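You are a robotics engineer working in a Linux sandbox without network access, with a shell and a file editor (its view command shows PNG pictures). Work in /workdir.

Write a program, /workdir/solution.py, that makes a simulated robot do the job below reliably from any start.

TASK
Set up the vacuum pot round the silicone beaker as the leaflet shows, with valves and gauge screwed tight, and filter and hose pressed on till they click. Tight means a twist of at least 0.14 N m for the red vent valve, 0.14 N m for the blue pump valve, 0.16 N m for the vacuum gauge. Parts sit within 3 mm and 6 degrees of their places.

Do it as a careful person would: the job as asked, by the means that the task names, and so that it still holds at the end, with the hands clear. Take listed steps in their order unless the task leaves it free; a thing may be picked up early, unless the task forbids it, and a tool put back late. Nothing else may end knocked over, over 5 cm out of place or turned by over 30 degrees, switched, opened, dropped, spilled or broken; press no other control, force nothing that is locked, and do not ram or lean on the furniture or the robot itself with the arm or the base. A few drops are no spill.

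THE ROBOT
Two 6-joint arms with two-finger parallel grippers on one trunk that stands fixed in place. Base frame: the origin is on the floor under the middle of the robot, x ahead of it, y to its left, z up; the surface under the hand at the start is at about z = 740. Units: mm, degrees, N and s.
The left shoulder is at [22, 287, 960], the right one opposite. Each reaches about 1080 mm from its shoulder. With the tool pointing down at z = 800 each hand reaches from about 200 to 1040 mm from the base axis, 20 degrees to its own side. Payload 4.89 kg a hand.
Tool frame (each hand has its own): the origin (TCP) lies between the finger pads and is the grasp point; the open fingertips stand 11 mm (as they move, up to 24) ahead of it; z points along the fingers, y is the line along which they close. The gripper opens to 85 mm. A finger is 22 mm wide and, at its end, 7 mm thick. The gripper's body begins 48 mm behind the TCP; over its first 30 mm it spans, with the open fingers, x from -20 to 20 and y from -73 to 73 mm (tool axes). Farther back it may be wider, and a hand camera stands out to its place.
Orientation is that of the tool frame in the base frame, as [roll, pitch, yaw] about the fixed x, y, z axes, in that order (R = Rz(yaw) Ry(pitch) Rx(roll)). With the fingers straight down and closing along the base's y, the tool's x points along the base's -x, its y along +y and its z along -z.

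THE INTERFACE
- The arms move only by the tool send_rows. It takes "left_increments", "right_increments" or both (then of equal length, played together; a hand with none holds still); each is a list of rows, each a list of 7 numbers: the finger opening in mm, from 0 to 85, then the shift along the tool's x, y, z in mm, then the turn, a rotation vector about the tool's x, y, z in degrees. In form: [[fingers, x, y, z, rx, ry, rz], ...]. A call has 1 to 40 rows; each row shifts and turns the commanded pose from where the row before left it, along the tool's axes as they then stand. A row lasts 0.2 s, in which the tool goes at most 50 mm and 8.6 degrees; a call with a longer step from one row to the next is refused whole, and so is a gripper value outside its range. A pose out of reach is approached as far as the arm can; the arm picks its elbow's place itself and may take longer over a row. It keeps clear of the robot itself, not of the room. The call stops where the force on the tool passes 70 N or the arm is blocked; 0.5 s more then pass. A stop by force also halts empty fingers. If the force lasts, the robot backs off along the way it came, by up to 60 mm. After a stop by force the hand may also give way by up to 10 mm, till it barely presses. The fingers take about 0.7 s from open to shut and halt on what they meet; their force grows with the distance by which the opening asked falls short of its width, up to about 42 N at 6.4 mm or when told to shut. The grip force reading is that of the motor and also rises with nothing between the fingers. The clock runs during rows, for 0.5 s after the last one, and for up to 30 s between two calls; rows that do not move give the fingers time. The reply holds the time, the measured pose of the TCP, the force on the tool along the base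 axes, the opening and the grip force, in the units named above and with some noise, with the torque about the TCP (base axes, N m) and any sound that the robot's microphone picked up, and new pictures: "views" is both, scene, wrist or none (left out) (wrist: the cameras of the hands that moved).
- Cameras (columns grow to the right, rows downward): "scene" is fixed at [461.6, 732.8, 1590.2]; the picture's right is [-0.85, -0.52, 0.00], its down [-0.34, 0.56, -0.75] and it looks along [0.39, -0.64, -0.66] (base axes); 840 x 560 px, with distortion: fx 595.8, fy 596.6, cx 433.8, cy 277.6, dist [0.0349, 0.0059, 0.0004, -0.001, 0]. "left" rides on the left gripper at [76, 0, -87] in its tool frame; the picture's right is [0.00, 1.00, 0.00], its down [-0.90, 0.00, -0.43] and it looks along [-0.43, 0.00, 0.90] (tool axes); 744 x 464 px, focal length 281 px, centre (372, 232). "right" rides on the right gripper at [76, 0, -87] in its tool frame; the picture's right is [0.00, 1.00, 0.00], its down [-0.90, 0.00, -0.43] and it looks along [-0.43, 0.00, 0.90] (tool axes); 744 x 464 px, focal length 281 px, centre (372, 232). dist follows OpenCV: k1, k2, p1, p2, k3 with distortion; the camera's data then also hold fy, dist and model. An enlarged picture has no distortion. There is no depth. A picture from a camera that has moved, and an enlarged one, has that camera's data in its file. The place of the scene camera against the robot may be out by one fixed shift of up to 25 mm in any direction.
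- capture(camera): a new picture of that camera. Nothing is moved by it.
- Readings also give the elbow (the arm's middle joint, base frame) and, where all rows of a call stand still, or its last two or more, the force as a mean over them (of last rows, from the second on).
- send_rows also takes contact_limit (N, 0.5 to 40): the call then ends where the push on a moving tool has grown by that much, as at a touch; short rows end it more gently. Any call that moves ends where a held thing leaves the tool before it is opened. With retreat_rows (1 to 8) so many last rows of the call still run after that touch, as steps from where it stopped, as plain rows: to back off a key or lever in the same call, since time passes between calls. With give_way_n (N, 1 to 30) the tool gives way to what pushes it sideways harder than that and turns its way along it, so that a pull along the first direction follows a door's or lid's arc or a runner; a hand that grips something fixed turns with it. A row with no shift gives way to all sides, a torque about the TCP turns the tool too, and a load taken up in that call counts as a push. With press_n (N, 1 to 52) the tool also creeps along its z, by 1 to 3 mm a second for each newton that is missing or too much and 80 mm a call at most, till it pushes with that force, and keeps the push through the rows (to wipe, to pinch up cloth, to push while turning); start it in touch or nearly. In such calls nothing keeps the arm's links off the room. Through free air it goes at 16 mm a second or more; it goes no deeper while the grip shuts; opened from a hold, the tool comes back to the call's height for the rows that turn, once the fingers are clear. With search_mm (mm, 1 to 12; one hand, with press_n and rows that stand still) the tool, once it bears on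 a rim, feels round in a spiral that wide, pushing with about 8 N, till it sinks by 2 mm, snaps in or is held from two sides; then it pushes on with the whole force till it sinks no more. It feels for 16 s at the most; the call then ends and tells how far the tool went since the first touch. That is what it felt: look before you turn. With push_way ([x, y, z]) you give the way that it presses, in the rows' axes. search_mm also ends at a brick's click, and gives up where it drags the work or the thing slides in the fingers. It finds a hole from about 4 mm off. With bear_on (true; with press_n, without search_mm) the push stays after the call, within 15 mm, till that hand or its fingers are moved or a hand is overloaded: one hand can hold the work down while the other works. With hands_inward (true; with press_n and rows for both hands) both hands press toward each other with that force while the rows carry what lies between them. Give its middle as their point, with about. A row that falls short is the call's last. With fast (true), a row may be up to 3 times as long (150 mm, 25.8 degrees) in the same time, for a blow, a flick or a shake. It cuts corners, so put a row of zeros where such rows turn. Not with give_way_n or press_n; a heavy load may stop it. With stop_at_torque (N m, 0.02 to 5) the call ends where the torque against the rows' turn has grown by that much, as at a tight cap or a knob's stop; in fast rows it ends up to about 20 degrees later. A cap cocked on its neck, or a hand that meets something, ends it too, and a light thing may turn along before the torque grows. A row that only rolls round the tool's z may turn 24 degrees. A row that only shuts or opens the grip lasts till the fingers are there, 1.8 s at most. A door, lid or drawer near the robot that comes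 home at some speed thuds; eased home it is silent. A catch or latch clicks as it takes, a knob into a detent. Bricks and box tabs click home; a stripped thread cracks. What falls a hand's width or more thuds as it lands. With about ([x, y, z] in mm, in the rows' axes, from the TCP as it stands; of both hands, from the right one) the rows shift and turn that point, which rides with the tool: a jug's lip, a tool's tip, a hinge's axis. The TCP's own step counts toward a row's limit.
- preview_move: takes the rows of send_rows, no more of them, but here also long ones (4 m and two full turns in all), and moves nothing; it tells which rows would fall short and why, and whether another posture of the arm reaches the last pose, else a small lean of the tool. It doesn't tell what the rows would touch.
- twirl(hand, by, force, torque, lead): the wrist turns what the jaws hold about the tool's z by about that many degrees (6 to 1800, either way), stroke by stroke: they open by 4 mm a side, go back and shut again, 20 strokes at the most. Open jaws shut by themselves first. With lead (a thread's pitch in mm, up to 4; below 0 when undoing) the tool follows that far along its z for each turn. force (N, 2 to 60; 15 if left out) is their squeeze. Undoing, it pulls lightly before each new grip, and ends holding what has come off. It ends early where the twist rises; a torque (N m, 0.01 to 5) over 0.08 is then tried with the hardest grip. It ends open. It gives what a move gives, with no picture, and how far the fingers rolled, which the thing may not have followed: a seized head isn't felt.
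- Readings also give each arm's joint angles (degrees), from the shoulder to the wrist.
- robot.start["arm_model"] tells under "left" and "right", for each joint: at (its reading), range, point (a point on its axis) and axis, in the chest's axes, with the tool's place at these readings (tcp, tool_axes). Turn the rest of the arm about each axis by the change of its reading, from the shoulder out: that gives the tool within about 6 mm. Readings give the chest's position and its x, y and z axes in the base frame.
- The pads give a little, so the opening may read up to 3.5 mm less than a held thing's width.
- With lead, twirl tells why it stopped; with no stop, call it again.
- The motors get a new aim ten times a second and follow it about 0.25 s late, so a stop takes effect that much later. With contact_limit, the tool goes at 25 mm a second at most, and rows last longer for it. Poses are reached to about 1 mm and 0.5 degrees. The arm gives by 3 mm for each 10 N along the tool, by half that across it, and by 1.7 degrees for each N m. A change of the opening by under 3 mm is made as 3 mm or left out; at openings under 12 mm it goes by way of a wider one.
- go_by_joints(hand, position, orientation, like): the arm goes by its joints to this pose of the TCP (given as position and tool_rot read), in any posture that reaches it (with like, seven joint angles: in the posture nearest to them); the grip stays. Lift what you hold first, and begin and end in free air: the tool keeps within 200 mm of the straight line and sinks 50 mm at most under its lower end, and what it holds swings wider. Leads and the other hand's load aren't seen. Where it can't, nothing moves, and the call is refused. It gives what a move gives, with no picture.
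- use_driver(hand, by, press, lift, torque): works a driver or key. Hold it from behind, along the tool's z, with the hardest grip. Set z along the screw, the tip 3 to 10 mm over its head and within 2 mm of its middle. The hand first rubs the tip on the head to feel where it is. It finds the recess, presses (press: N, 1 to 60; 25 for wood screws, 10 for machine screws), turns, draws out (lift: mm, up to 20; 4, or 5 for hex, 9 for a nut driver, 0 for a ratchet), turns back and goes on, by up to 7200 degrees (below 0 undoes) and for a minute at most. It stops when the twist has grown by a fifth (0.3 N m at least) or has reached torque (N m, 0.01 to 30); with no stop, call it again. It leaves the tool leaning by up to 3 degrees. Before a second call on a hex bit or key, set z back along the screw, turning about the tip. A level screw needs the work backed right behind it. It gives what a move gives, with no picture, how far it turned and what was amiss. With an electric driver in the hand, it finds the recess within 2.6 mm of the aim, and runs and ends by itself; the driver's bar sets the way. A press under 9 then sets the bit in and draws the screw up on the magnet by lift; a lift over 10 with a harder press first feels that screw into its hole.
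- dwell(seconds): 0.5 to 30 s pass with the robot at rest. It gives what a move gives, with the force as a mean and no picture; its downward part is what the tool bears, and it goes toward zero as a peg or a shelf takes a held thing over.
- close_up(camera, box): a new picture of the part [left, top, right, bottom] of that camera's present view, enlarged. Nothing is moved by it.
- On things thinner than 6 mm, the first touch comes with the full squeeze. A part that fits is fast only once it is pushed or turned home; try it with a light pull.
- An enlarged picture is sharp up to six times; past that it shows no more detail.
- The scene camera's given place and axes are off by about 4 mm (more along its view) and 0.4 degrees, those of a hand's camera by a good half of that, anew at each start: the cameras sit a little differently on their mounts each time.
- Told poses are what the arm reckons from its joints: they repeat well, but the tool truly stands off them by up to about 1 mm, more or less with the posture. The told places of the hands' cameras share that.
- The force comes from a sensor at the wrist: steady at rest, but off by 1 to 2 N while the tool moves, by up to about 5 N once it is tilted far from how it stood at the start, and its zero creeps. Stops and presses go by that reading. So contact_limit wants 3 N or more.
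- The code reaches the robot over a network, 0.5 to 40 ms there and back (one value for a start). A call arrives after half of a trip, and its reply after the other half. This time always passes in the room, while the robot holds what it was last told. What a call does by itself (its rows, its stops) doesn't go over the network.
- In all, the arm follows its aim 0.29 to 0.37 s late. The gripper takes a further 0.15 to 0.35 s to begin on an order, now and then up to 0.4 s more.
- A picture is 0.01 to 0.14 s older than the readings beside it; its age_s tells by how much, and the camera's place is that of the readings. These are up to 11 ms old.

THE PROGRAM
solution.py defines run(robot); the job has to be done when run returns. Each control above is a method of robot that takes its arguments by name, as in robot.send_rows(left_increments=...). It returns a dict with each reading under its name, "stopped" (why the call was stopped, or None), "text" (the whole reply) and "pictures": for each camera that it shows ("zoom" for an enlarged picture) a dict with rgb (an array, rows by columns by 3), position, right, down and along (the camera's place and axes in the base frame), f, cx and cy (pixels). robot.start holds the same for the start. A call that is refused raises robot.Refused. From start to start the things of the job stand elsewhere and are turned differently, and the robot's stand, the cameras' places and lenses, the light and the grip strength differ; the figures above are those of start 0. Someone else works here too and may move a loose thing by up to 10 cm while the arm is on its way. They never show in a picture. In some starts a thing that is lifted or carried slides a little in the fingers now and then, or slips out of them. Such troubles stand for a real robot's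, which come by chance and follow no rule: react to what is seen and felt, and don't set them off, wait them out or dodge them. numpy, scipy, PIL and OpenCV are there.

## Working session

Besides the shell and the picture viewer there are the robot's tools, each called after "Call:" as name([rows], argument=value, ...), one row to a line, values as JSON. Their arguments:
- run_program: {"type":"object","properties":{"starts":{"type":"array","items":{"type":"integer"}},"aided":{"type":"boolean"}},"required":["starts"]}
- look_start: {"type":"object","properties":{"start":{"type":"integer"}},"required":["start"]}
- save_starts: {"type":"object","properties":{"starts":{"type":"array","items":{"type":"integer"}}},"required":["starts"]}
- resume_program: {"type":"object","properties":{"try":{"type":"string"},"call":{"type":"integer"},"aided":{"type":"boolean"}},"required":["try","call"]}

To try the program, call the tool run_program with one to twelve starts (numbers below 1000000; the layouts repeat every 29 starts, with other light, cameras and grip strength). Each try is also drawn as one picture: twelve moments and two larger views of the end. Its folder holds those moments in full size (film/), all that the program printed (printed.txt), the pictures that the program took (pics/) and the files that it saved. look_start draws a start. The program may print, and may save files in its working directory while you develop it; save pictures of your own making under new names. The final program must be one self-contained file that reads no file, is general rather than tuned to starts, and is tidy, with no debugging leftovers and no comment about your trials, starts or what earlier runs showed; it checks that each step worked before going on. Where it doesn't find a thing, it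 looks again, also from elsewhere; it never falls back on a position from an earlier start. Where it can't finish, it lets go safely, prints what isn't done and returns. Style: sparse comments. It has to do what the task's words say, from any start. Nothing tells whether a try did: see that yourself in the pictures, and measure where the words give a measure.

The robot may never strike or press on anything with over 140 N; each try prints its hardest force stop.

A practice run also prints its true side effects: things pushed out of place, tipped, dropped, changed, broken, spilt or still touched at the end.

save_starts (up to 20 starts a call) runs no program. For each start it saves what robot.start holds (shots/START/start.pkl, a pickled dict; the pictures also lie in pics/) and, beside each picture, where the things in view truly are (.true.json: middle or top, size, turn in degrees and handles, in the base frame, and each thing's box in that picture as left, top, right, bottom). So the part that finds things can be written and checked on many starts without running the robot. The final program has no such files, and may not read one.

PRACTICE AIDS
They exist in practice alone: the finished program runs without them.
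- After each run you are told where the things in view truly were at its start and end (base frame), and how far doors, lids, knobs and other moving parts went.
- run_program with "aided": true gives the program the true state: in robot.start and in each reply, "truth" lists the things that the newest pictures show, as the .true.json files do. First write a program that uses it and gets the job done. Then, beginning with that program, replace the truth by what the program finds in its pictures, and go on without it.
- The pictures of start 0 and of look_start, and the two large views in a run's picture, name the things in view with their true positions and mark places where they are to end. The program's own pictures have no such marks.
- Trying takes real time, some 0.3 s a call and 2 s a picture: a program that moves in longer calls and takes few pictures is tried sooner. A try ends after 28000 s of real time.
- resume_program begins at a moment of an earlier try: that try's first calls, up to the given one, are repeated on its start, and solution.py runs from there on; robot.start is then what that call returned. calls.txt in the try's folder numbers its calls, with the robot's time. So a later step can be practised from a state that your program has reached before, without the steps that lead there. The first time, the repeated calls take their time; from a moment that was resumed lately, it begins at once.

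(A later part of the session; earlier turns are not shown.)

```bash
cd /workdir; cat src/d_* src/e_*
```

```text
# ---------------------------------------------------------------- pictures

CAMERA_PLACE = np.array([76.0, 0, -87])
PAD_HALF, PAD_CORNER, PAD_THICK, PAD_LENGTH = 10.45, 3.5, 7.25, 37.5


def ramp(value, low, high):
    return np.clip((value - low) / (high - low), 0, 1)


def chroma(rgb):
    log = np.log(rgb + 4)
    return log[..., [0, 2]] - log[..., [1]]


def wood_chroma(rgb):
    """The commonest of the picture's warmer colours."""
    colours = chroma(rgb[::8, ::8]).reshape(-1, 2)
    alike = np.linalg.norm((colours[:, None] - colours) / [0.04, 0.07], axis=2) < 1
    counts = alike.sum(1) * (colours[:, 1] < np.quantile(colours[:, 1], 0.6))
    return np.median(colours[alike[counts.argmax()]], 0)


def painted(paint, rgb, tint):
    """From 0 to 1, how well colours match a paint; tint is the table's chroma in this camera."""
    u, v = np.moveaxis(chroma(rgb) - tint, -1, 0)
    if paint == "red":
        return ramp(u + 0.25 * v, 0.25, 0.5)
    if paint == "redder":
        return u / 0.08
    if paint == "blue":
        return ramp(v - u, 0.6, 1.0)
    if paint == "brass":
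        return ramp(-v, 0.25, 0.6) * ramp(u, -0.25, -0.1)
    if paint == "bronze":
        return ramp(u - v, 0.12, 0.3) * ramp(-u, -0.5, -0.35)
    if paint == "brown":
        return ramp(u, 0.06, 0.1)
    if paint == "pale":
        return ramp(v - u, 0.35, 0.6)
    return ramp(-np.hypot(u / 0.11, v / 0.2), -1.2, -0.8)


def frustum_blocks(solid, eye, points):
    """Which lines of sight from eye to points pass through the solid (all in its part's frame)."""
    span = length(solid.b - solid.a)
    axis, start, way = (solid.b - solid.a) / span, eye - solid.a, points - eye
    s0, ds = start @ axis, way @ axis + 1e-9
    ends = np.sort([(0.2 - s0) / ds, (span - 0.2 - s0) / ds], 0).clip(0, 1)
    off, drift = start - s0 * axis, way - np.outer(ds, axis)
    nearest = (-(drift @ off) / ((drift ** 2).sum(1) + 1e-9)).clip(*ends)
    t = np.array([ends[0], ends[1], nearest])
    radius = np.linalg.norm(off + t[..., None] * drift, axis=-1)
    outer = solid.ra + (solid.rb - solid.ra) * (s0 + t * ds) / span
    bore = solid.bore + outer - solid.rb if solid.bore else -1
    return (ends[1] > ends[0]) & (radius < outer - 0.4).any(0) & (radius > bore + 0.4).any(0)


class View:
    """A hand camera's picture, with the hand as it stood."""

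    def __init__(self, picture, tool, opening, mount_error, tint):
        self.rgb = np.asarray(picture["rgb"], np.float32)
        self.tool, self.opening, self.tint, self.blurred = tool, opening, tint, {}
        correction = tool @ mount_error @ np.linalg.inv(tool)
        self.eye = apply(correction, np.asarray(picture["position"], float))
        self.axes = np.array([picture["right"], picture["down"], picture["along"]]) @ correction[:3, :3].T
        self.focal, self.centre = picture["f"], np.array([picture["cx"], picture["cy"]]) - 0.5
        self.size = np.array(self.rgb.shape[1::-1])

    def depth(self, points):
        return np.maximum((points - self.eye) @ self.axes[2], 1.0)

    def project(self, points):
        return self.centre + self.focal * ((points - self.eye) @ self.axes[:2].T) / self.depth(points)[..., None]

    def colours(self, pixels, blur=0.5):
        level = round(np.log(blur) / np.log(1.4))
        if level not in self.blurred:
            self.blurred[level] = cv2.GaussianBlur(self.rgb, (0, 0), 1.4 ** level)
        u, v = np.moveaxis(np.float32(pixels).clip(-10, 1e4), -1, 0)
        return cv2.remap(self.blurred[level], u, v, cv2.INTER_LINEAR, borderMode=cv2.BORDER_REPLICATE)

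    def hand_mask(self):
        mask = np.zeros(self.rgb.shape[:2], np.uint8)
        for box, side in product(corners(hand_boxes(self.opening)[:5] + [[-1] * 3, [1] * 3]), (1, -1)):
            pixels = self.project(apply(self.tool, box * [1, side, 1])).clip(-2e4, 2e4)
            cv2.fillConvexPoly(mask, cv2.convexHull(np.int32(pixels)), 1)
        return mask

    def sees(self, points, things=(), hand=True):
        """Which points lie in the picture, hidden neither by the hand nor by the (solids, pose) things."""
        pixels = self.project(points)
        seen = (pixels > 2).all(1) & (pixels < self.size - 3).all(1)
        if hand:
            to_tool = np.linalg.inv(self.tool)
            eye = apply(to_tool, self.eye)
            way = apply(to_tool, points) - eye + 1e-9
            for (low, high), side in product(hand_boxes(self.opening)[:5], (1, -1)):
                t = np.sort([(corner * [1, side, 1] - eye) / way for corner in (low - 0.7, high + 0.7)], 0)
                seen &= t[0].max(1).clip(0) > t[1].min(1).clip(None, 1)
        for solids, T in things:
            inverse = np.linalg.inv(T)
            eye, local = apply(inverse, self.eye), apply(inverse, points)
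            for solid in solids:
                if solid.opaque:
                    seen &= ~frustum_blocks(solid, eye, local)
        return seen


def hull_edge(view, points, spacing):
    """Points along the outline of a convex body, and their outward normals in the picture."""
    pixels = view.project(points)
    order = cv2.convexHull(np.float32(pixels), returnPoints=False)[:, 0]
    order = np.r_[order, order[0]]
    sides = np.diff(pixels[order], axis=0)
    run = np.r_[0, np.cumsum(np.linalg.norm(sides, axis=1))]
    count = int(np.clip(run[-1] * view.depth(points).mean() / view.focal / spacing, 12, 160))
    at = (np.arange(count) + 0.5) * run[-1] / count
    k = np.searchsorted(run, at) - 1
    t = ((at - run[k]) / (run[k + 1] - run[k]))[:, None]
    return points[order[k]] * (1 - t) + points[order[k + 1]] * t, unit(sides[k])[:, ::-1] * [1, -1]


def outline(view, solids, T, others=(), hand=True):
    """The visible edges of a part: points, outward normals and the paint within."""
    edges = []
    for solid in solids:
        spacing = 1.0 + solid.rb / 40
        edges.append((*hull_edge(view, apply(T, solid.hull_points()), spacing), solid.paint))
        if solid.bore and solid.rim:
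            for radius in (solid.bore, solid.rb):
                edges.append((*hull_edge(view, apply(T, solid.circle(solid.b, radius, 128)), spacing), ""))
    points, normals = (np.vstack([edge[k] for edge in edges]) for k in (0, 1))
    paints = np.concatenate([[edge[2]] * len(edge[0]) for edge in edges])
    seen = view.sees(points, [(solids, T), *others], hand)
    return points[seen], normals[seen], paints[seen]


def edge_strengths(view, points, normals, paints, step):
    """How much each point looks like its edge, at 41 offsets of step mm along its normal."""
    scale = step * view.focal / view.depth(points)
    offsets = np.arange(-22, 23)[:, None] * (scale[:, None] * normals)[:, None]
    strip = view.colours(view.project(points)[:, None] + offsets, max(0.5, 0.5 * np.median(scale)))
    inner, outer = (strip[:, :-4] + strip[:, 1:-3]) / 2, (strip[:, 3:-1] + strip[:, 4:]) / 2
    contrast = np.linalg.norm(inner - outer, axis=2) / (np.linalg.norm(inner + outer, axis=2) / 2 + 30)
    strength = contrast / (contrast + 0.15)
    for paint in set(paints) - {""}:
        rows = paints == paint
        change = painted(paint, strip[rows, :-4], view.tint) - painted(paint, strip[rows, 4:], view.tint)
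        strength[rows] *= 0.2 + 1.3 * change.clip(0, 1)
    return strength


@dataclass
class Fit:
    pose: np.ndarray
    score: float = 0.0


def best(fits):
    return max(fits, key=lambda fit: fit.score, default=Fit(np.eye(4)))


def fit_edges(views, edges_of, T, pivot, spread, frame=np.eye(3)):
    """Moves a part onto the pictures' edges; spread: its freedom along and about the frame's axes."""
    spread = np.asarray(spread, float)
    total, rng = np.zeros(6), np.random.default_rng(0)
    pixel = min(float(view.depth(pivot)) / view.focal for view in views)

    def moved():
        return shifted(about(pivot, frame @ (total * spread)[3:]) @ T, frame @ (total * spread)[:3])

    for stage in range(5):
        centre, slopes, edges = pivot + frame @ (total * spread)[:3], [], []
        for view in views:
            points, normals, paints = edges_of(view, moved())
            if len(points):
                moves = [0 * points + axis for axis in frame.T] + [np.radians(np.cross(axis, points - centre)) for axis in frame.T]
                across = [((view.project(points + 0.1 * move) - view.project(points)) * normals).sum(1) for move in moves]
                slopes.append(10 * np.transpose(across) * spread * view.depth(points)[:, None] / view.focal)
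                edges.append((view, points, normals, paints))
        if sum(map(len, slopes)) < 25:
            return Fit(T)
        slope, finest = np.vstack(slopes), max(0.1, 0.4 * pixel)
        widest = max(finest, 0.11 * abs(slope).max())
        step = (widest, np.sqrt(widest * finest), finest, finest, max(0.3, 0.6 * pixel))[stage]
        strength = np.vstack([edge_strengths(*edge, step) for edge in edges])
        if stage == 4:
            return Fit(moved(), float(strength[:, 19:22].max(1).mean()) * min(1, len(strength) / 80))
        total += search_shift(strength, slope / step, total, rng) if stage < 2 else refine_shift(strength, slope / step, total, step)


def search_shift(strength, slope, total, rng):
    rows, change = np.arange(len(slope)), np.zeros(6)
    width = np.minimum(1.0, (10 if total.any() else 20) / (abs(slope).max(0) + 1e-9))
    for _ in range(6):
        trials = change + width * rng.standard_normal((400, 6))
        at = (trials @ slope.T + 20).clip(0, 39.999)
        low = at.astype(int)
        quality = (strength[rows, low] * (1 + low - at) + strength[rows, low + 1] * (at - low)).mean(1)
        elite = trials[np.argsort(0.01 * ((trials + total) ** 2).sum(1) - quality)[:12]]
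        change, width = elite[0], 0.5 * width + 0.25 * elite.std(0)
    return change


def refine_shift(strength, slope, total, step):
    rows, change = np.arange(len(slope)), np.zeros(6)
    for window in (4.0, 3.0, 2.0, 2.0):
        pull = np.exp(-0.5 * ((np.arange(41) - 20 - (slope @ change)[:, None]) / window) ** 2)
        peak = (strength * pull)[:, 1:-1].argmax(1) + 1
        for _ in range(2):
            peak = (peak + strength[rows[:, None], peak[:, None] + [-1, 0, 1]].argmax(1) - 1).clip(1, 39)
        before, top, after = (strength[rows, peak + k] for k in (-1, 0, 1))
        found = peak - 20 + ((after - before) / (4 * top - 2 * before - 2 * after).clip(1e-6)).clip(-1, 1)
        weight = (top * step / 0.6) ** 2 / (1 + ((found - slope @ change) / window) ** 2) ** 2
        change = np.linalg.solve((slope.T * weight) @ slope + np.eye(6), (slope.T * weight) @ found - total)
    return change


def fit_solids(views, solids, T, spread, frame=np.eye(3), others=(), pivot=None):
    pivot = apply(T, np.mean([solid.b for solid in solids], 0)) if pivot is None else pivot
    return fit_edges(views, lambda view, at: outline(view, solids, at, others), T, pivot, spread, frame)


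def pad_edges(view, T):
    """The outline of both finger pads."""
    gap, tip = view.opening / 2, fingertip(view.opening)
    arc = PAD_CORNER * heading(np.linspace(0, 90, 8))[:, :2] + [PAD_HALF - PAD_CORNER, tip - PAD_CORNER]
    profile = np.vstack([arc, [[PAD_HALF, tip - PAD_LENGTH]]])
    edges = []
    for side in (1, -1):
        pad = np.array([[mirror * x, side * y, z] for x, z in profile for mirror in (1, -1) for y in (gap, gap + PAD_THICK)])
        points, normals = hull_edge(view, apply(T, pad), 0.5)
        x, _, z = apply(np.linalg.inv(T), points).T
        free = (z > tip - PAD_LENGTH + 0.1) | (x < 0.1 - PAD_HALF)
        edges.append((points[free], normals[free]))
    points, normals = (np.vstack([edge[k] for edge in edges]) for k in (0, 1))
    return points, normals, np.full(len(points), "")


class Camera:
    def __init__(self, arm):
        self.arm, self.mount_error, self.tint, self.calibrated = arm, np.eye(4), None, False
        self.first = arm.robot.start["pictures"][arm.name], arm.pose

    def look(self, points=None):
        """A new picture, enlarged on these points."""
        first = View(*self.first, 0, self.mount_error, None)
        corner, size = np.zeros(2), first.size
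        if points is not None:
            pixels = first.project(apply(first.tool @ np.linalg.inv(self.arm.pose), points)).clip(0, size)
            size = size * np.clip(((np.ptp(pixels, axis=0) + 16) / size).max(), 1 / 6, 1)
            corner = ((pixels.min(0) + pixels.max(0) - size) / 2).clip(0, first.size - size)
        reply = self.arm.robot.close_up(camera=self.arm.name, box=[int(v) for v in (*corner, *(corner + size))])
        return View(reply["pictures"]["zoom"], self.arm.pose, self.arm.width, self.mount_error, self.tint)

    def calibrate(self):
        """Takes the table's tint and the camera's place on the hand; the open hand has to look down on the table."""
        self.tint = wood_chroma(self.look().rgb[20:300, 210:530])
        pads = corners(hand_boxes(self.arm.width)[0] + [[-3] * 3, [3] * 3])
        view = self.look(apply(self.arm.pose, np.vstack([pads, pads * [1, -1, 1]])))
        fit = best(fit_edges([view], pad_edges, shifted(view.tool, start), view.eye + start, [5, 5, 5, 0.3, 0.3, 0.3])
                   for start in 2.5 * np.array(list(product((-1, 1), repeat=3))))
        if fit.score > 0.45:
            self.mount_error, self.calibrated = np.linalg.inv(fit.pose) @ view.tool, True


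# ---------------------------------------------------------------- finding things

CELL = 2.0
GRID = np.stack(np.meshgrid(np.arange(430, 1170, CELL), np.arange(-400, 620, CELL), 0.0, indexing="ij"), -1)[:, :, 0]
CLEAR, SURE, LIKELY = 0.55, 0.45, 0.33
MARKS = {"gasket": "red", "red valve": "red", "blue valve": "blue", "filter": "red", "coupler": "blue"}


def disc(radius):
    return cv2.getStructuringElement(cv2.MORPH_ELLIPSE, (2 * round(radius / CELL) + 1,) * 2)


def distances_from(point):
    return np.linalg.norm(GRID[..., :2] - point[:2], axis=2)


def points_of(cells, height):
    return GRID[::2, ::2][cells[::2, ::2]] + height * Z


def mean_within(values, radius):
    return cv2.filter2D(np.float32(values), -1, np.float32(disc(radius) / disc(radius).sum()))


def from_above(view, height, mask=None):
    """The picture laid on the level plane at that height, and where the mask leaves it free."""
    pixels = np.float32(view.project(GRID + height * Z)).clip(-10, 1e4)
    free = cv2.remap(1 - (view.hand_mask() if mask is None else mask), pixels[..., 0], pixels[..., 1], cv2.INTER_NEAREST)
    scale = CELL * view.focal / max(view.eye[2] - height, 50)
    return view.colours(pixels, max(0.5, 0.4 * scale)), cv2.erode(free, disc(4)) > 0


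def top_view(view, height, things):
    """Where the level at that height shows, past hand and things, and where it is bare wood."""
    mask = view.hand_mask()
    for solids, T in things:
        for solid in solids:
            cv2.fillConvexPoly(mask, cv2.convexHull(np.int32(view.project(apply(T, solid.hull_points())).clip(-2e4, 2e4))), 1)
    rgb, seen = from_above(view, height, mask)
    wood, light = seen & (painted("wood", rgb, view.tint) > 0.5), rgb.sum(2)
    wood &= mean_within(np.where(wood, painted("brown", rgb, view.tint), seen), 6) < 0.5
    return seen, wood & (light > 0.2 * np.median(light[wood]) if wood.any() else False)


def edge_field(rgb, seen):
    """Edges as complex numbers of size up to 1, at twice the angle of their normal from the first axis."""
    log = np.log(rgb + 15)
    doubled = ((cv2.Sobel(log, -1, 0, 1) + 1j * cv2.Sobel(log, -1, 1, 0)) ** 2).sum(2)
    return doubled * seen / (abs(doubled) + 0.25)


def ring_map(view, radius, height):
    """How well a level circle round each cell follows the picture's edges."""
    rgb, seen = from_above(view, height)
    doubled = edge_field(rgb, seen)
    steps = np.arange(-round(radius / CELL) - 4, round(radius / CELL) + 5)
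    offset = steps[:, None] + 1j * steps
    band = np.exp(-0.5 * (abs(offset) - radius / CELL) ** 2)
    band /= band.sum()
    kernel = band * np.exp(2j * np.angle(offset))

    def spread(values, weights):
        return cv2.filter2D(np.float32(values), -1, np.float32(weights), borderType=cv2.BORDER_CONSTANT)

    return (spread(doubled.real, kernel.real) + spread(doubled.imag, kernel.imag)) / spread(seen, band).clip(0.7)


def paint_map(view, paint, height):
    rgb, seen = from_above(view, height)
    return painted(paint, rgb, view.tint) * seen


def peaks(values, height, least, count, apart=20):
    values, found = values.copy(), []
    while len(found) < count and values.max() > least:
        point = GRID[np.unravel_index(values.argmax(), values.shape)]
        values[distances_from(point) < apart] = 0
        found.append(point + height * Z)
    return found


def patches(view, paint, radius, height, allowed):
    paint = paint_map(view, paint, height)
    return peaks((mean_within(paint, 0.85 * radius) - mean_within(paint, 2.2 * radius)) * allowed, height, 0.35, 14)


def guesses_of(view, name, level, allowed):
    """Groups of poses, one for each place where the part may rest on that level."""
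    if name in LYING:
        yield from lying_guesses(view, name, level, allowed)
    yield from standing_guesses(view, name, level, allowed)


def lying_guesses(view, name, level, allowed):
    body = next(solid for solid in SHAPES[name] if solid.paint == MARKS[name])
    for point in patches(view, body.paint, body.rb, level + radius_of(name), allowed):
        yield [laid(name, turn(towards * Z) @ turn(90 * Y) @ turn(roll * Z), point - radius_of(name) * Z, (body.a + body.b)[2] / 2)
               for towards in range(0, 360, 15) for roll in ((90, -90) if name == "coupler" else (0,))]


def standing_guesses(view, name, level, allowed):
    widest = max(SHAPES[name], key=lambda solid: solid.rb)
    values = ring_map(view, (widest.rb + (widest.bore or widest.rb)) / 2, level + widest.b[2]) * allowed
    if name in MARKS:
        values *= cv2.dilate(mean_within(paint_map(view, MARKS[name], level + widest.b[2]), 4), disc(min(widest.rb + 16, 100)))
    if name == "beaker":
        values *= ramp(mean_within(paint_map(view, "pale", level + widest.b[2]), 22), 0.15, 0.5)
    yaws = {"pot": range(0, 180, 4), "lid": range(0, 360, 4), "coupler": range(0, 360, 20)}.get(name, [0])
    for point in peaks(values, level + widest.b[2], 0.25 if name in LYING else 0.4, 4):
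        yield [upright(point - widest.b[2] * Z, yaw) for yaw in yaws]


def new_edges(view, things):
    """The picture's edge field as two channels, without the hand's edges and those of the things."""
    mask = view.hand_mask()
    for solids, T in things:
        for u, v in view.project(outline(view, solids, T)[0]):
            cv2.circle(mask, (round(u), round(v)), 1, 1, -1)
    field = edge_field(cv2.GaussianBlur(view.rgb, (0, 0), 0.6), 1 - mask)
    return cv2.GaussianBlur(np.float32(np.dstack([field.real, field.imag])), (0, 0), 1.2)


def shares(view, points):
    """Weights by which edges that crowd together in the picture count once."""
    places = view.project(points) * view.depth(points)[:, None] / view.focal
    return 1 / np.exp(-((places[:, None] - places) ** 2).sum(2) / 18).sum(1)


def edge_match(view, field, solids, T, shifts):
    """How well the outline follows the edge field, for each shift from T."""
    points, normals, _ = outline(view, solids, T, hand=False)
    if not len(points):
        return np.zeros(len(shifts))
    run = np.cumsum(shares(view, points))
    chosen = np.searchsorted(run, run[-1] * np.arange(0.5, 48) / 48)
    x, y, z = np.float32(view.axes @ shifts.T)[..., None] + np.float32(view.axes @ (points[chosen] - view.eye).T)[:, None]
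    u, v = (float(view.focal) * each / z + float(centre) for each, centre in zip((x, y), view.centre))
    return np.tensordot(cv2.remap(field, u, v, cv2.INTER_LINEAR), np.float32(heading(2 * azimuth(normals[chosen, ::-1]))[:, :2]))


def tumbled_guesses(views, name, spots, things):
    """Poses at any tilt with the lowest point as high as one of the spots; those that follow the edges best come first."""
    fields, found = [new_edges(view, things) for view in views], []
    solids, centre = [solid for solid in SHAPES[name] if not solid.a[:2].any()], spots.mean(0)
    step, most = (7, 78) if radius_of(name) > 80 else (12, 100 if name == "beaker" else 181)
    for tilt in range(0, most, step):
        for towards in np.linspace(0, 360, 1 + int(360 * np.sin(np.radians(tilt)) / step), endpoint=False):
            T = laid(name, turn(tilt * heading(towards + 90)), centre, height_of(name) / 2)
            match = sum(edge_match(view, field, solids, T, spots - centre) for view, field in zip(views, fields))
            for _ in range(4):
                spot = spots[match.argmax()]
                found.append(Fit(shifted(T, spot - centre), match.max()))
                match[np.linalg.norm(spots - spot, axis=1) < 30] = -np.inf
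    return [fit.pose for fit in sorted(found, key=lambda fit: -fit.score)]


def fit_resting(views, name, T, others=(), shift=4.0, rise=0.5):
    """Fits a part with the freedom that its way of resting leaves it."""
    if tumbled(name, T):
        return fit_freely(views, name, T, others, shift)
    if stands(T):
        spread, frame = [shift, shift, rise, 0, 0, {"pot": 3, "lid": 3, "coupler": 10}.get(name, 0)], np.eye(3)
    else:
        spread, frame = [shift, shift, rise, 12 * (name == "coupler"), 1, 8], turn(azimuth(T[:3, 2]) * Z)
    return fit_solids(views, SHAPES[name], T, spread, frame, others, middle_of(name, T))


def fit_freely(views, name, T, others, shift=4.0):
    swing = np.degrees(shift / radius_of(name))
    spread = [shift, shift, shift, swing, swing, swing * (name == "lid")]
    return fit_solids(views, SHAPES[name], T, spread, T[:3, :3], others, middle_of(name, T))


def fit_tumbled(views, name, T, others):
    """Fits a part at any tilt; it is taken as standing if that does about as well."""
    if name == "lid":
        T = max(T @ upright(0 * Z, np.arange(0, 360, 4)), key=lambda at: sum(rough_score(view, name, at) for view in views))
    fit = fit_freely(views, name, fit_freely(views, name, T, others).pose, others, shift=2)
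    top = apply(fit.pose, height_of(name) * Z)
    level = fit_resting(views, name, upright(top - height_of(name) * Z, azimuth(fit.pose[:3, 0])), others, rise=2)
    return best([Fit(fit.pose, even_score(views, name, fit.pose, others)), Fit(level.pose, even_score(views, name, level.pose, others) + 0.01)])


def even_score(views, name, T, others):
    total, weight = 0.0, 0.0
    for view in views:
        points, normals, paints = outline(view, SHAPES[name], T, others)
        if len(points):
            strengths = edge_strengths(view, points, normals, paints, max(0.3, 0.6 * view.depth(T[:3, 3]) / view.focal))
            total, weight = total + shares(view, points) @ strengths[:, 19:22].max(1), weight + shares(view, points).sum()
    return total / max(weight, 30)


def rough_score(view, name, T):
    points, normals, paints = outline(view, SHAPES[name], T)
    return edge_strengths(view, points, normals, paints, 1.2)[:, 19:22].max(1).mean() if len(points) > 30 else 0


def best_guess(view, name, guesses, others=()):
    def fitted(T):
        fit = fit_resting([view], name, T, others)
        shown = view.sees(spheres_of(name, fit.pose)[:, :3]).mean()
        return Fit(fit.pose, fit.score * min(1, shown / (0.7 if radius_of(name) > 80 else 1)))

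    return best(map(fitted, sorted(guesses, key=lambda T: rough_score(view, name, T))[-3:]))


def table_height(camera, view):
    """From the size in which the gasket shows; None if it doesn't."""
    found = [(ring_map(view, 96, height) + ring_map(view, 80, height), height) for height in range(780, 1000, 12)]
    values, height = max(found, key=lambda each: each[0].max())
    for point in peaks(values, height - 9, 0.5, 1):
        fit = fit_resting([camera.look(points_round("gasket", upright(point), 15))], "gasket", upright(point), rise=15)
        if fit.score > LIKELY:
            return fit.pose[2, 3]
    return None


def large_and_small(busy):
    """Splits a map of what isn't bare table into its large and its small things."""
    busy = cv2.morphologyEx(np.uint8(busy), cv2.MORPH_OPEN, disc(2))
    large, medium = (cv2.morphologyEx(cv2.morphologyEx(busy, cv2.MORPH_CLOSE, disc(gaps)), cv2.MORPH_OPEN, disc(size))
                     for gaps, size in ((6, 36), (14, 26)))
    large |= medium & cv2.dilate(large, disc(80))
    return large, busy > cv2.dilate(large, disc(8))


def walls_round(large, table, behind):
    """Spheres along the outlines of the large things that lie behind a given x."""
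    tall = [NO_SPHERES]
    for setback, heights in ((24, (20, 60, 110)), (60, (160, 205, 250))):
        inner = cv2.erode(large, disc(setback))
        for contour in cv2.findContours(inner, cv2.RETR_LIST, cv2.CHAIN_APPROX_NONE)[0]:
            points = GRID[contour[::12, 0, 1], contour[::12, 0, 0]]
            tall += [[[x, y, table + height, 26]] for x, y, _ in points if x > behind for height in heights]
    return np.vstack(tall)
```

```bash
cd /workdir; cat src/f_* src/g_*
```

```text
# ---------------------------------------------------------------- what is known of the table

class Scene:
    def __init__(self):
        self.table = None
        self.poses, self.scores = {}, {}
        self.built, self.first_places, self.last_places = [], {}, {}
        self.stack_lost, self.doubt = False, None
        self.busy, self.blue, self.large = np.zeros((3, *GRID.shape[:2]), bool)
        self.tall, self.low, self.hose = NO_SPHERES, None, None

    def things(self, without=(), least=0.0):
        return [(SHAPES[name], T) for name, T in self.poses.items() if name not in without and self.scores[name] >= least]

    def spheres(self, without=()):
        return np.vstack([self.tall] + [spheres_of(name, T) for name, T in self.poses.items() if name not in without])

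    def loose(self):
        return [name for name in self.poses if name not in (*self.built, "pot")]

    def sure_of(self, name):
        return self.scores.get(name, 0) >= SURE

    def seat(self, name):
        support, place = SEATS[name]
        return apply(self.poses[support], place)

    def levels(self, name):
        """The heights at which the part may rest: the table's and, once it has been moved, the lid's and its seat's."""
        yield self.table
        if name in self.last_places and name in SEATS and SEATS[name][0] in ("pot", *self.built):
            if "lid" in self.built:
                yield self.poses["lid"][2, 3] + SHAPES["lid"][0].b[2]
            yield self.seat(name)[2]

    def note(self, name, fit):
        """Takes a part's new pose; what is built on it goes along."""
        for rider in self.built:
            if SEATS[rider][0] == name:
                self.note(rider, Fit(fit.pose @ np.linalg.inv(self.poses[name]) @ self.poses[rider], self.scores[rider]))
        self.poses[name], self.scores[name] = fit.pose, fit.score

    def forget(self, name):
        self.last_places[name] = self.poses.pop(name)[:2, 3]
        del self.scores[name]

    def search(self, camera, view, name, level, others):
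        """The best fit among the places in the view where the part may rest, each looked at closely."""
        allowed, filled = np.ones(GRID.shape[:2], bool), []
        if level == self.table:
            for solids, T in others:
                filled.append(([replace(solid, bore=solid.bore * (solid.bore > 75 > solid.b[2]), opaque=True) for solid in solids], T))
                if min(radius_of(name), max(solid.rb for solid in solids)) > 80:
                    allowed &= distances_from(T[:3, 3]) > 100
        elif level in self.levels(name):
            allowed &= distances_from(self.poses["pot"][:3, 3]) < radius_of("pot")
        if level == self.table and radius_of(name) < 50:
            seen, wood = top_view(view, level, [])
            allowed &= (mean_within(wood, 50) > 0.3 * mean_within(seen, 50)) & (self.large == 0)
        found = best([])
        for guesses in guesses_of(view, name, level, allowed):
            centre = np.mean([middle_of(name, T) for T in guesses], 0)
            if radius_of(name) > 80 or view.sees(np.array([[*centre[:2], level + 9]]), filled, hand=False)[0]:
                around = np.vstack([points_round(name, T, 8) for T in guesses])
                fit = best_guess(camera.look(around), name, guesses, others)
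                if level == self.table or radius_of(name) > 80 or self.has_room(name, fit.pose):
                    found = best([found, fit])
                if found.score >= CLEAR:
                    break
        return found

    def has_room(self, name, T):
        spheres = self.spheres([name])
        return (np.linalg.norm(spheres[:, :3] - middle_of(name, T), axis=1) - spheres[:, 3]).min() > 1.5

    def find(self, camera, view, names):
        """Searches the view for those of the parts that haven't shown clearly yet."""
        for name in names:
            if self.scores.get(name, 0) < CLEAR:
                fit = best([])
                for level in self.levels(name):
                    if fit.score < CLEAR:
                        fit = best([fit, self.search(camera, view, name, level, self.things([name], 0.4))])
                if fit.score > max(LIKELY, self.scores.get(name, 0)):
                    self.note(name, fit)

    def resting_places(self, views, name, place, reach):
        """Fits for a part that has fallen near the place and may lean on something, the best first."""
        others, (_, *upper) = self.things([name]), self.levels(name)
        heights = np.arange(self.table + 8 if radius_of(name) > 80 else min(upper), max(upper) + 9, 8) if upper else []
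        spots = np.vstack([points_of((distances_from(place) < reach) & (self.large == 0), self.table),
                           *(points_of(distances_from(self.poses["pot"][:3, 3]) < 110, height) for height in heights)])
        guesses = tumbled_guesses(views, name, spots[::1 + len(spots) // 32000], others)
        standing = KDTree(np.vstack([spheres_of(each, self.poses[each])[:, :3] for each in ("pot", *self.built)]))
        possible = (T for T in guesses if (standing.query(spheres_of(name, T)[:, :3])[0] < 5).mean() < 0.03)
        return sorted((fit_tumbled(views, name, T, others) for T in islice(possible, 16)), key=lambda fit: -fit.score)

    def note_clutter(self, views, reach=np.inf):
        """Maps what lies on the table besides the parts, each place from the nearest view."""
        nearest = np.full(GRID.shape[:2], reach)
        for view in views:
            seen, wood = top_view(view, self.table, self.things())
            distance = np.where(seen, distances_from(view.eye), np.inf)
            self.busy = np.where(distance < nearest, ~wood, self.busy)
            self.blue = np.where(distance < nearest, paint_map(view, "blue", self.table) > 0.5, self.blue)
            nearest = np.minimum(distance, nearest)
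        for name, T in self.poses.items():
            self.busy &= distances_from(middle_of(name, T)) > radius_of(name)
        self.large, low = large_and_small(self.busy)
        self.tall = walls_round(self.large, self.table, self.poses["pot"][0, 3])
        wide = cv2.morphologyEx(np.uint8(low), cv2.MORPH_OPEN, disc(10)) > 0
        self.low = np.vstack([points_of(low, self.table + 8), points_of(wide, self.table + 19)])
        self.hose = points_of(low & self.blue, self.table + 8)

    def hose_root(self):
        """About where the hose leaves the pump."""
        points = np.vstack([self.hose, self.poses["pot"][:3, 3] + 250 * X])
        return points[points[:, 0] > points[:, 0].max() - 20].mean(0)

    def winding(self, T):
        """How far the barb of a coupler at T is turned from the way to the pump; the hose tells the sense of a half turn."""
        direct, offsets = azimuth(self.hose_root() - T[:3, 3]), self.hose - T[:3, 3]
        angle, near = wrap(azimuth(T[:3, 0]) - direct), offsets[np.linalg.norm(offsets, axis=1) < 130]
        if abs(angle) > 140 and angle * (near @ heading(direct + 90)).sum() < 0:
            return angle - np.copysign(360, angle)
        return angle

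    def measure_table(self, views):
        """Sets the table's height by how the large parts show from several places."""
        fits = [fit_resting(views, name, self.poses[name], self.things([name]), rise=4)
                for name in ("pot", "gasket", "lid", "beaker") if name in self.poses]
        self.raise_table(np.median([fit.pose[2, 3] for fit in fits]) - self.table)

    def raise_table(self, rise):
        self.table += rise
        for name, T in self.poses.items():
            if not self.built or name not in ("pot", *self.built):
                self.poses[name] = shifted(T, rise * Z)


# ---------------------------------------------------------------- planning

STANDOFF, SHORT_STANDOFF, LIFT = 50.0, 30.0, 30.0
SWING = 8
HOSE_REACH = 460.0


@dataclass
class Hold:
    """Where along a part's axis the pads go, how low their tips reach, and the part's width there."""
    at: float
    floor: float
    width: float
    opening: float
    squeeze: float = 0.0


VALVE_STANDING, VALVE_LYING = Hold(27, 17, 26.8, 42), Hold(26, 2.5, 26.8, 42)
STANDING_HOLDS = {
    "beaker": Hold(70, 52, 55, 72, 50), "gasket": Hold(11, 4, 18, 36), "lid": Hold(27, 18.5, 31.4, 50),
    "red valve": VALVE_STANDING, "blue valve": VALVE_STANDING, "gauge": Hold(29, 21, 46.6, 62),
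    "filter": Hold(12, 4, 18.7, 34), "coupler": Hold(20, 8, 18.7, 34)}
LYING_HOLDS = {
    "beaker": Hold(64, 12, 54, 72, 49), "red valve": VALVE_LYING, "blue valve": VALVE_LYING, "gauge": Hold(29, 5, 46.6, 62),
    "filter": Hold(13, 2.5, 18.7, 32), "coupler": Hold(10.3, 2.5, 18.7, 32)}
# How far along its axis a lying part may be taken from the best place, where room is short.
SLIDES = {"beaker": (12, -20, -40), "red valve": (-9, 9), "blue valve": (-9, 9)}


@dataclass
class Grasp:
    tool: np.ndarray
    hold: Hold
    cost: float


@dataclass
class Plan:
    cost: float
    arm: Arm = None
    grasp: Grasp = None
    goal: np.ndarray = None
    final: bool = True


def pinch(R, point, floor, width):
    """The tool's pose with the pads' middle through point and their lowest corner at the height floor."""
    depth = (point[2] - floor - 11 * abs(R[2, 0])) / -R[2, 2]
    return pose(R, point + (depth - fingertip(width)) * R[:, 2])


def grasps_of(name, T):
    return grasps_along(name, T) if stands(T) or name not in TILTS else grasps_across(name, T)


def grasps_along(name, T):
    """Grasps that come from the part's top."""
    hold, directions = STANDING_HOLDS[name], range(0, 360, 180 if name == "coupler" else 15)
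    for towards, lean, offset in product(directions, (0, 15, 30), (88, -88) if name == "gasket" else (0,)):
        point = hold.at * Z + offset * heading(towards + 90)
        tool = T @ pinch(leaning(towards, lean), point, hold.floor, hold.width)
        yield Grasp(tool, hold, lean / 25)
        if name == "beaker":  # for one that stands against the pot's wall
            yield Grasp(shifted(tool, 6 * (Z + T[:3, :3] @ heading(towards))), replace(hold, opening=hold.width + 9), lean / 25 + 2)


def grasps_across(name, T):
    """Grasps from above for a part that lies or leans."""
    across, size, spheres = LYING_HOLDS[name], height_of(name), spheres_of(name, T)
    foot, axis, ground = T[:3, 3], T[:3, 2], T[2, 3] - foot_height(name, T[:3, :3])
    lengthways, rolls = Hold(size / 2, across.floor, size, size + 16), (0,) if name in LYING else (0, -10, 10, -20, 20, -30, 30)
    for side, lean, high in product((0, 180, 90, -90), (0, 15, 30, 45), (True, False)):
        hold, towards = lengthways if side % 180 else across, azimuth(axis) + side
        if (lean or high) and (hold is across or name in LYING):
            point = foot + hold.at * axis - 18 * (1 / np.cos(np.radians(lean)) - 1) * heading(towards) * (name in LYING)
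            tool = pinch(leaning(towards, lean, high), point, max(ground + hold.floor, point[2] - 16), hold.width)
            cost = (hold is lengthways) + (45 - lean) / 90
            yield Grasp(tool, hold, cost)
            for slide, roll in product((0, *SLIDES.get(name, ())) if hold is across else (0,), rolls):
                slid, taper = about(foot, roll * axis) @ shifted(tool, slide * axis), 0.08 * slide * (name == "beaker")
                if (box_distance(apply(np.linalg.inv(slid), spheres[:, :3]), *hand_boxes(hold.width)[3]) - spheres[:, 3]).min() > 4:
                    narrow = Hold(hold.at + slide, hold.floor, hold.width + taper, hold.width + 7, hold.squeeze + taper)
                    yield Grasp(slid, narrow, cost + 1.5 + abs(slide) / 6 + abs(roll) / 20)


class Planner:
    def __init__(self, scene, arms):
        self.scene, self.arms = scene, arms
        self.failed, self.tried = [], []

    def room(self, arm, without=()):
        other = next(each for each in self.arms if each is not arm)
        return Room(self.scene.table, np.vstack([self.scene.spheres(without), other.spheres(other.parking)]))

    def effort(self, arm, tools, room, opening, lift, standoff=STANDOFF):
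        """The cost of working at each of these poses; inf where the arm can't."""
        needed = tools, backed(tools, standoff / 2), backed(tools, standoff), shifted(tools, lift * Z)
        cost = sum(map(arm.strain, needed)) / 4
        for T in needed:
            left = np.isfinite(cost)
            if left.any():
                gap = arm.clearance(T[left], room, opening, tips_to_table=20)
                cost[left] += np.where(gap > 1.0, 2 / gap.clip(1.0, 25), np.inf)
        return cost

    def clutter_cost(self, tool, opening):
        """How much hose or other low things lie under the fingers."""
        local = apply(np.linalg.inv(tool), self.scene.low)
        local = local[np.linalg.norm(local, axis=1) < 150]
        local[:, 1] = abs(local[:, 1])
        boxes = hand_boxes(opening)
        gaps = box_distance(local[:, None], boxes[:, 0], boxes[:, 1]).min(1)
        return min(15.0, 0.7 * ramp(-gaps, -4, 2).sum())

    def picks(self, name, T):
        """Ways to take the part from this pose, the best first."""
        grasps, found = list(grasps_of(name, T)), []
        for arm in self.arms:
            room = self.room(arm, [name])
            for opening in {grasp.hold.opening for grasp in grasps}:
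                group = [grasp for grasp in grasps if grasp.hold.opening == opening]
                tools = np.array([grasp.tool for grasp in group])
                for grasp, tool, cost in zip(group, tools, self.effort(arm, tools, room, opening, 0 if tumbled(name, T) else 70)):
                    if np.isfinite(cost) and arm.clearance(tool[None], room, grasp.hold.width, tips_to_table=20)[0] > 0:
                        tried = sum(length((tool - other)[:3] * [40, 40, 40, 1]) < 25 for other in self.failed)
                        found.append(Plan(cost + grasp.cost + 3 * tried + self.clutter_cost(tool, opening), arm, grasp))
        return sorted(found, key=lambda plan: plan.cost)

    def goal_for(self, arm, name, start, T, opening, goals, costs, bound=np.inf):
        """The best of the goals for a part that is at T when the tool is at start."""
        tools = goals @ np.linalg.inv(T) @ start
        costs = costs + np.linalg.norm(turn_vector(tools[:, :3, :3] @ start[:3, :3].T), axis=1) / 360
        camera_height = tools[:, 2, :3] @ CAMERA_PLACE
        left = np.flatnonzero((costs < bound) & (tools[:, 2, 2] < 0.1) & (camera_height > -5))
        if not len(left):
            return np.inf, None
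        room = self.room(arm, [name])
        costs = costs[left] + self.effort(arm, tools[left], room, opening, hover_of(name))
        for cost, i in sorted(zip(costs, left)):
            if cost < bound and (name != "coupler" or self.leads_hose(arm, room, start, T, goals[i])):
                return cost, goals[i]
        return np.inf, None

    def leads_hose(self, arm, room, start, T, goal):
        """Whether the coupler can go from T to the goal without a loop in the hose."""
        swing, in_hand = wrap(azimuth(goal[:3, 0]) - azimuth(T[:3, 0])), np.linalg.inv(start) @ T
        start, end = shifted(start, LIFT * Z), shifted(goal @ np.linalg.inv(in_hand), hover_of("coupler") * Z)
        rolls = arm.solve(between(start, end, 15, 5))[0][:, 5]
        if abs(swing) > 170 or abs(self.scene.winding(T) + swing) > 125 or abs(np.diff(rolls)).max(initial=0) > 90:
            return False
        return arm.route(start, end, self.hose_detours(arm, start, end)[:12], room, 20, spheres_of("coupler", in_hand), False) is not None

    def hose_detours(self, arm, start, goal):
        """Stops for the coupler that don't pull on the hose and that draw it out from under the pot's handle."""
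        scene, rising = self.scene, goal[2, 3] >= start[2, 3]
        turns = between(*((start, goal) if rising else (goal, start)), 15, 5)[:, :3, :3]
        low, high = sorted((start[:3, 3], goal[:3, 3]), key=lambda point: point[2])
        root, pot = scene.hose_root(), scene.poses["pot"][:3, 3]
        bottom, top = scene.table + 60, max(high[2], scene.table + 60)
        places = np.vstack([low] + [low + distance * heading(np.arange(0, 360, 30)) for distance in (60, 120, 180, 240)])
        places[:, 2] = top
        ways = np.linalg.norm(places[:, None] - [low, high, root], axis=2)
        costs = (ways[:, 0] + ways[:, 1]) / 150 + (ways[:, 2] - max(length(low - root), length(high - root), HOSE_REACH)).clip(0) / 10
        beside = scene.hose[np.linalg.norm((scene.hose - pot)[:, :2], axis=1) < 130] - pot
        if len(beside):
            costs += 2 * ramp((pot - places) @ heading(azimuth(beside.mean(0))), -190, -100)
        found = []
        for first, last, height in [*product((0, 0.5), (0.5, 1), [bottom]), (0, 0, top), (0.5, 0.5, top), (1, 1, top)]:
            shares = np.int32(np.linspace(first, last, 5) * (len(turns) - 1))
            climbs = pose(turns[shares], places[:, None] - np.linspace(top - height, 0, 5)[:, None] * Z)
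            strains = arm.strain(climbs.reshape(-1, 4, 4)).reshape(-1, 5).mean(1)
            found += zip(costs + strains + 0.3 * (height == top), climbs[:, [0, -1] if rising else [-1, 0]])
        direct = [[]] if length((high - low)[:2]) < 60 else []
        return direct + [list(stops) for cost, stops in sorted(found, key=lambda way: way[0]) if np.isfinite(cost)]

    def move(self, name, T, picks, goals, costs, bound=np.inf):
        """The best way to bring the part from T to one of the goals."""
        chosen = Plan(bound)
        for pick in picks:
            cost, goal = self.goal_for(pick.arm, name, pick.grasp.tool, T, pick.grasp.hold.opening, goals, costs + pick.cost, chosen.cost)
            if cost < chosen.cost:
                chosen = replace(pick, cost=cost, goal=goal)
        return chosen

    def seats(self, name):
        """The poses in which the part may go on, and what speaks against each."""
        yaws = np.arange(0.0, 360, 15)
        costs = 0 * yaws
        if name == "lid":
            handles = azimuth(self.scene.poses["pot"][:3, 0]) + np.array([0, 180])
            wanted = azimuth(self.scene.hose_root() - self.scene.seat(name)) - 15
            yaws = handles[np.argsort(abs(wrap(handles - wanted)))[:1]]
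            costs = np.zeros(1)
        elif name == "coupler":
            yaws = yaws[abs(wrap(yaws - 90)) > 20] + azimuth(self.scene.poses["lid"][:3, 1])
            span = self.scene.hose_root() - self.scene.seat(name)
            astray = abs(wrap(yaws - azimuth(span)))
            costs = np.r_[0, 0.7 + astray[1:] / 90] + (length(span) + 0.9 * astray - HOSE_REACH - 40).clip(0) / 20
        return upright(self.scene.seat(name), yaws), costs

    def free_spots(self, name):
        """Bare places on the table among the things, each with room round it."""
        scene = self.scene
        spheres = scene.spheres([name])
        points = np.float32([T[:2, 3] for T in scene.poses.values()] + list(scene.first_places.values()))
        cells = np.zeros(GRID.shape[:2], np.uint8)
        cv2.fillConvexPoly(cells, cv2.convexHull(np.int32((points - GRID[0, 0, :2]) / CELL)[:, ::-1].copy()), 1)
        own = distances_from(scene.first_places[name]) < 10 if name in scene.first_places else False
        free = 1 - cv2.morphologyEx(np.uint8(scene.busy), cv2.MORPH_OPEN, disc(2))
        for x, y, _, radius in spheres:
            cv2.circle(free, (round((y - GRID[0, 0, 1]) / CELL), round((x - GRID[0, 0, 0]) / CELL)), round(radius / CELL), 0, -1)
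        spare = CELL * cv2.distanceTransform(free, cv2.DIST_L2, 5) * (cv2.erode(cells, disc(24)) | own)
        spare += 8 * own - max(radius_of(name), height_of(name) / 2)
        reach = np.min([distances_from(arm.base) for arm in self.arms], 0)
        away = distances_from(scene.poses[name][:3, 3])
        if name == "coupler":
            spare *= distances_from(scene.hose_root()) < HOSE_REACH
        values = 400 + spare.clip(0, 50) - 0.2 * (reach - 700).clip(0) - (0.3 if name == "coupler" else 0.1) * away
        return peaks(values * (spare > 8), scene.table, 0, 8, apart=80)

    @staticmethod
    def put_downs(name, T, spot):
        """Poses at a spot on the table for a part that rests as in T; one that has tumbled is raised or laid down."""
        tilt, hinge = angle_between(T[:3, 2], Z), heading(azimuth(T[:3, 2]) + 90)
        rises = [tilt - new for new in (0, *TILTS.get(name, ()))] if tumbled(name, T) else [0]
        return [laid(name, turn(yaw * Z) @ turn(-rise * hinge) @ T[:3, :3], spot, height_of(name) / 2)
                for rise in rises for yaw in range(0, 360, 45)]

    def bring(self, name):
        """A plan that brings the part to its seat or, failing that, to a better place on the table."""
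        T, seats, detour = self.scene.poses[name], self.seats(name), 6.0 if name == "coupler" else 4.0
        picks = self.picks(name, T)
        chosen = Plan(np.inf) if tumbled(name, T) else self.move(name, T, picks, *seats)
        for spot in self.free_spots(name) if chosen.cost > detour + 2 else ():
            for goal in self.put_downs(name, T, spot):
                first = self.move(name, T, picks, goal[None], np.array([detour]), chosen.cost)
                if first.arm and distance_between(name, T, goal) > 25:
                    # The hose turns the coupler part of the way back.
                    back = 0.35 * (name == "coupler") * wrap(azimuth(T[:3, 0]) - azimuth(goal[:3, 0]))
                    left, bound = about(middle_of(name, goal), back * Z) @ goal, min(3 * detour, chosen.cost - first.cost)
                    onward = (3 * detour + angle_between(left[:3, 2], Z) / 20 if tumbled(name, left)
                              else self.move(name, left, self.picks(name, left), *seats, bound).cost)
                    if first.cost + abs(back) / 40 + onward < chosen.cost - 0.01:
                        chosen = replace(first, cost=first.cost + abs(back) / 40 + onward, final=False)
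            if chosen.cost < detour + 4:
                break
        if not chosen.arm:
            self.scene.doubt = T[:2, 3]
            raise Trouble(f"no way to take the {name}")
        return chosen

    def stroke(self, name, tool_at, opening, counts):
        """The arm and its best run of clear poses clockwise round the part, as from the part's foot."""
        runs, round_axis = [], upright(0 * Z, np.arange(0.0, -720, -SWING))
        for arm, lean in product(self.arms, (0, 12, 25)):
            tools = round_axis @ tool_at(lean)
            cost = self.effort(arm, shifted(tools, self.scene.poses[name][:3, 3]), self.room(arm, [name]), opening, 10, SHORT_STANDOFF)
            cost += 0.3 * arm.parked + lean / 8 + self.tried.count((name, arm, lean))
            for count in counts:
                means = np.convolve(cost, np.ones(count), "valid") / count
                first = means.argmin()
                runs.append((means[first] + counts[0] / count, arm, lean, tools[first:first + count]))
        cost, arm, lean, tools = min(runs, key=lambda run: run[0])
        self.tried.append((name, arm, lean))
        if not np.isfinite(cost):
            raise Trouble(f"no way to get at the {name}")
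        return arm, tools


def hover_of(name):
    return 125.0 if name == "beaker" else 70.0
```

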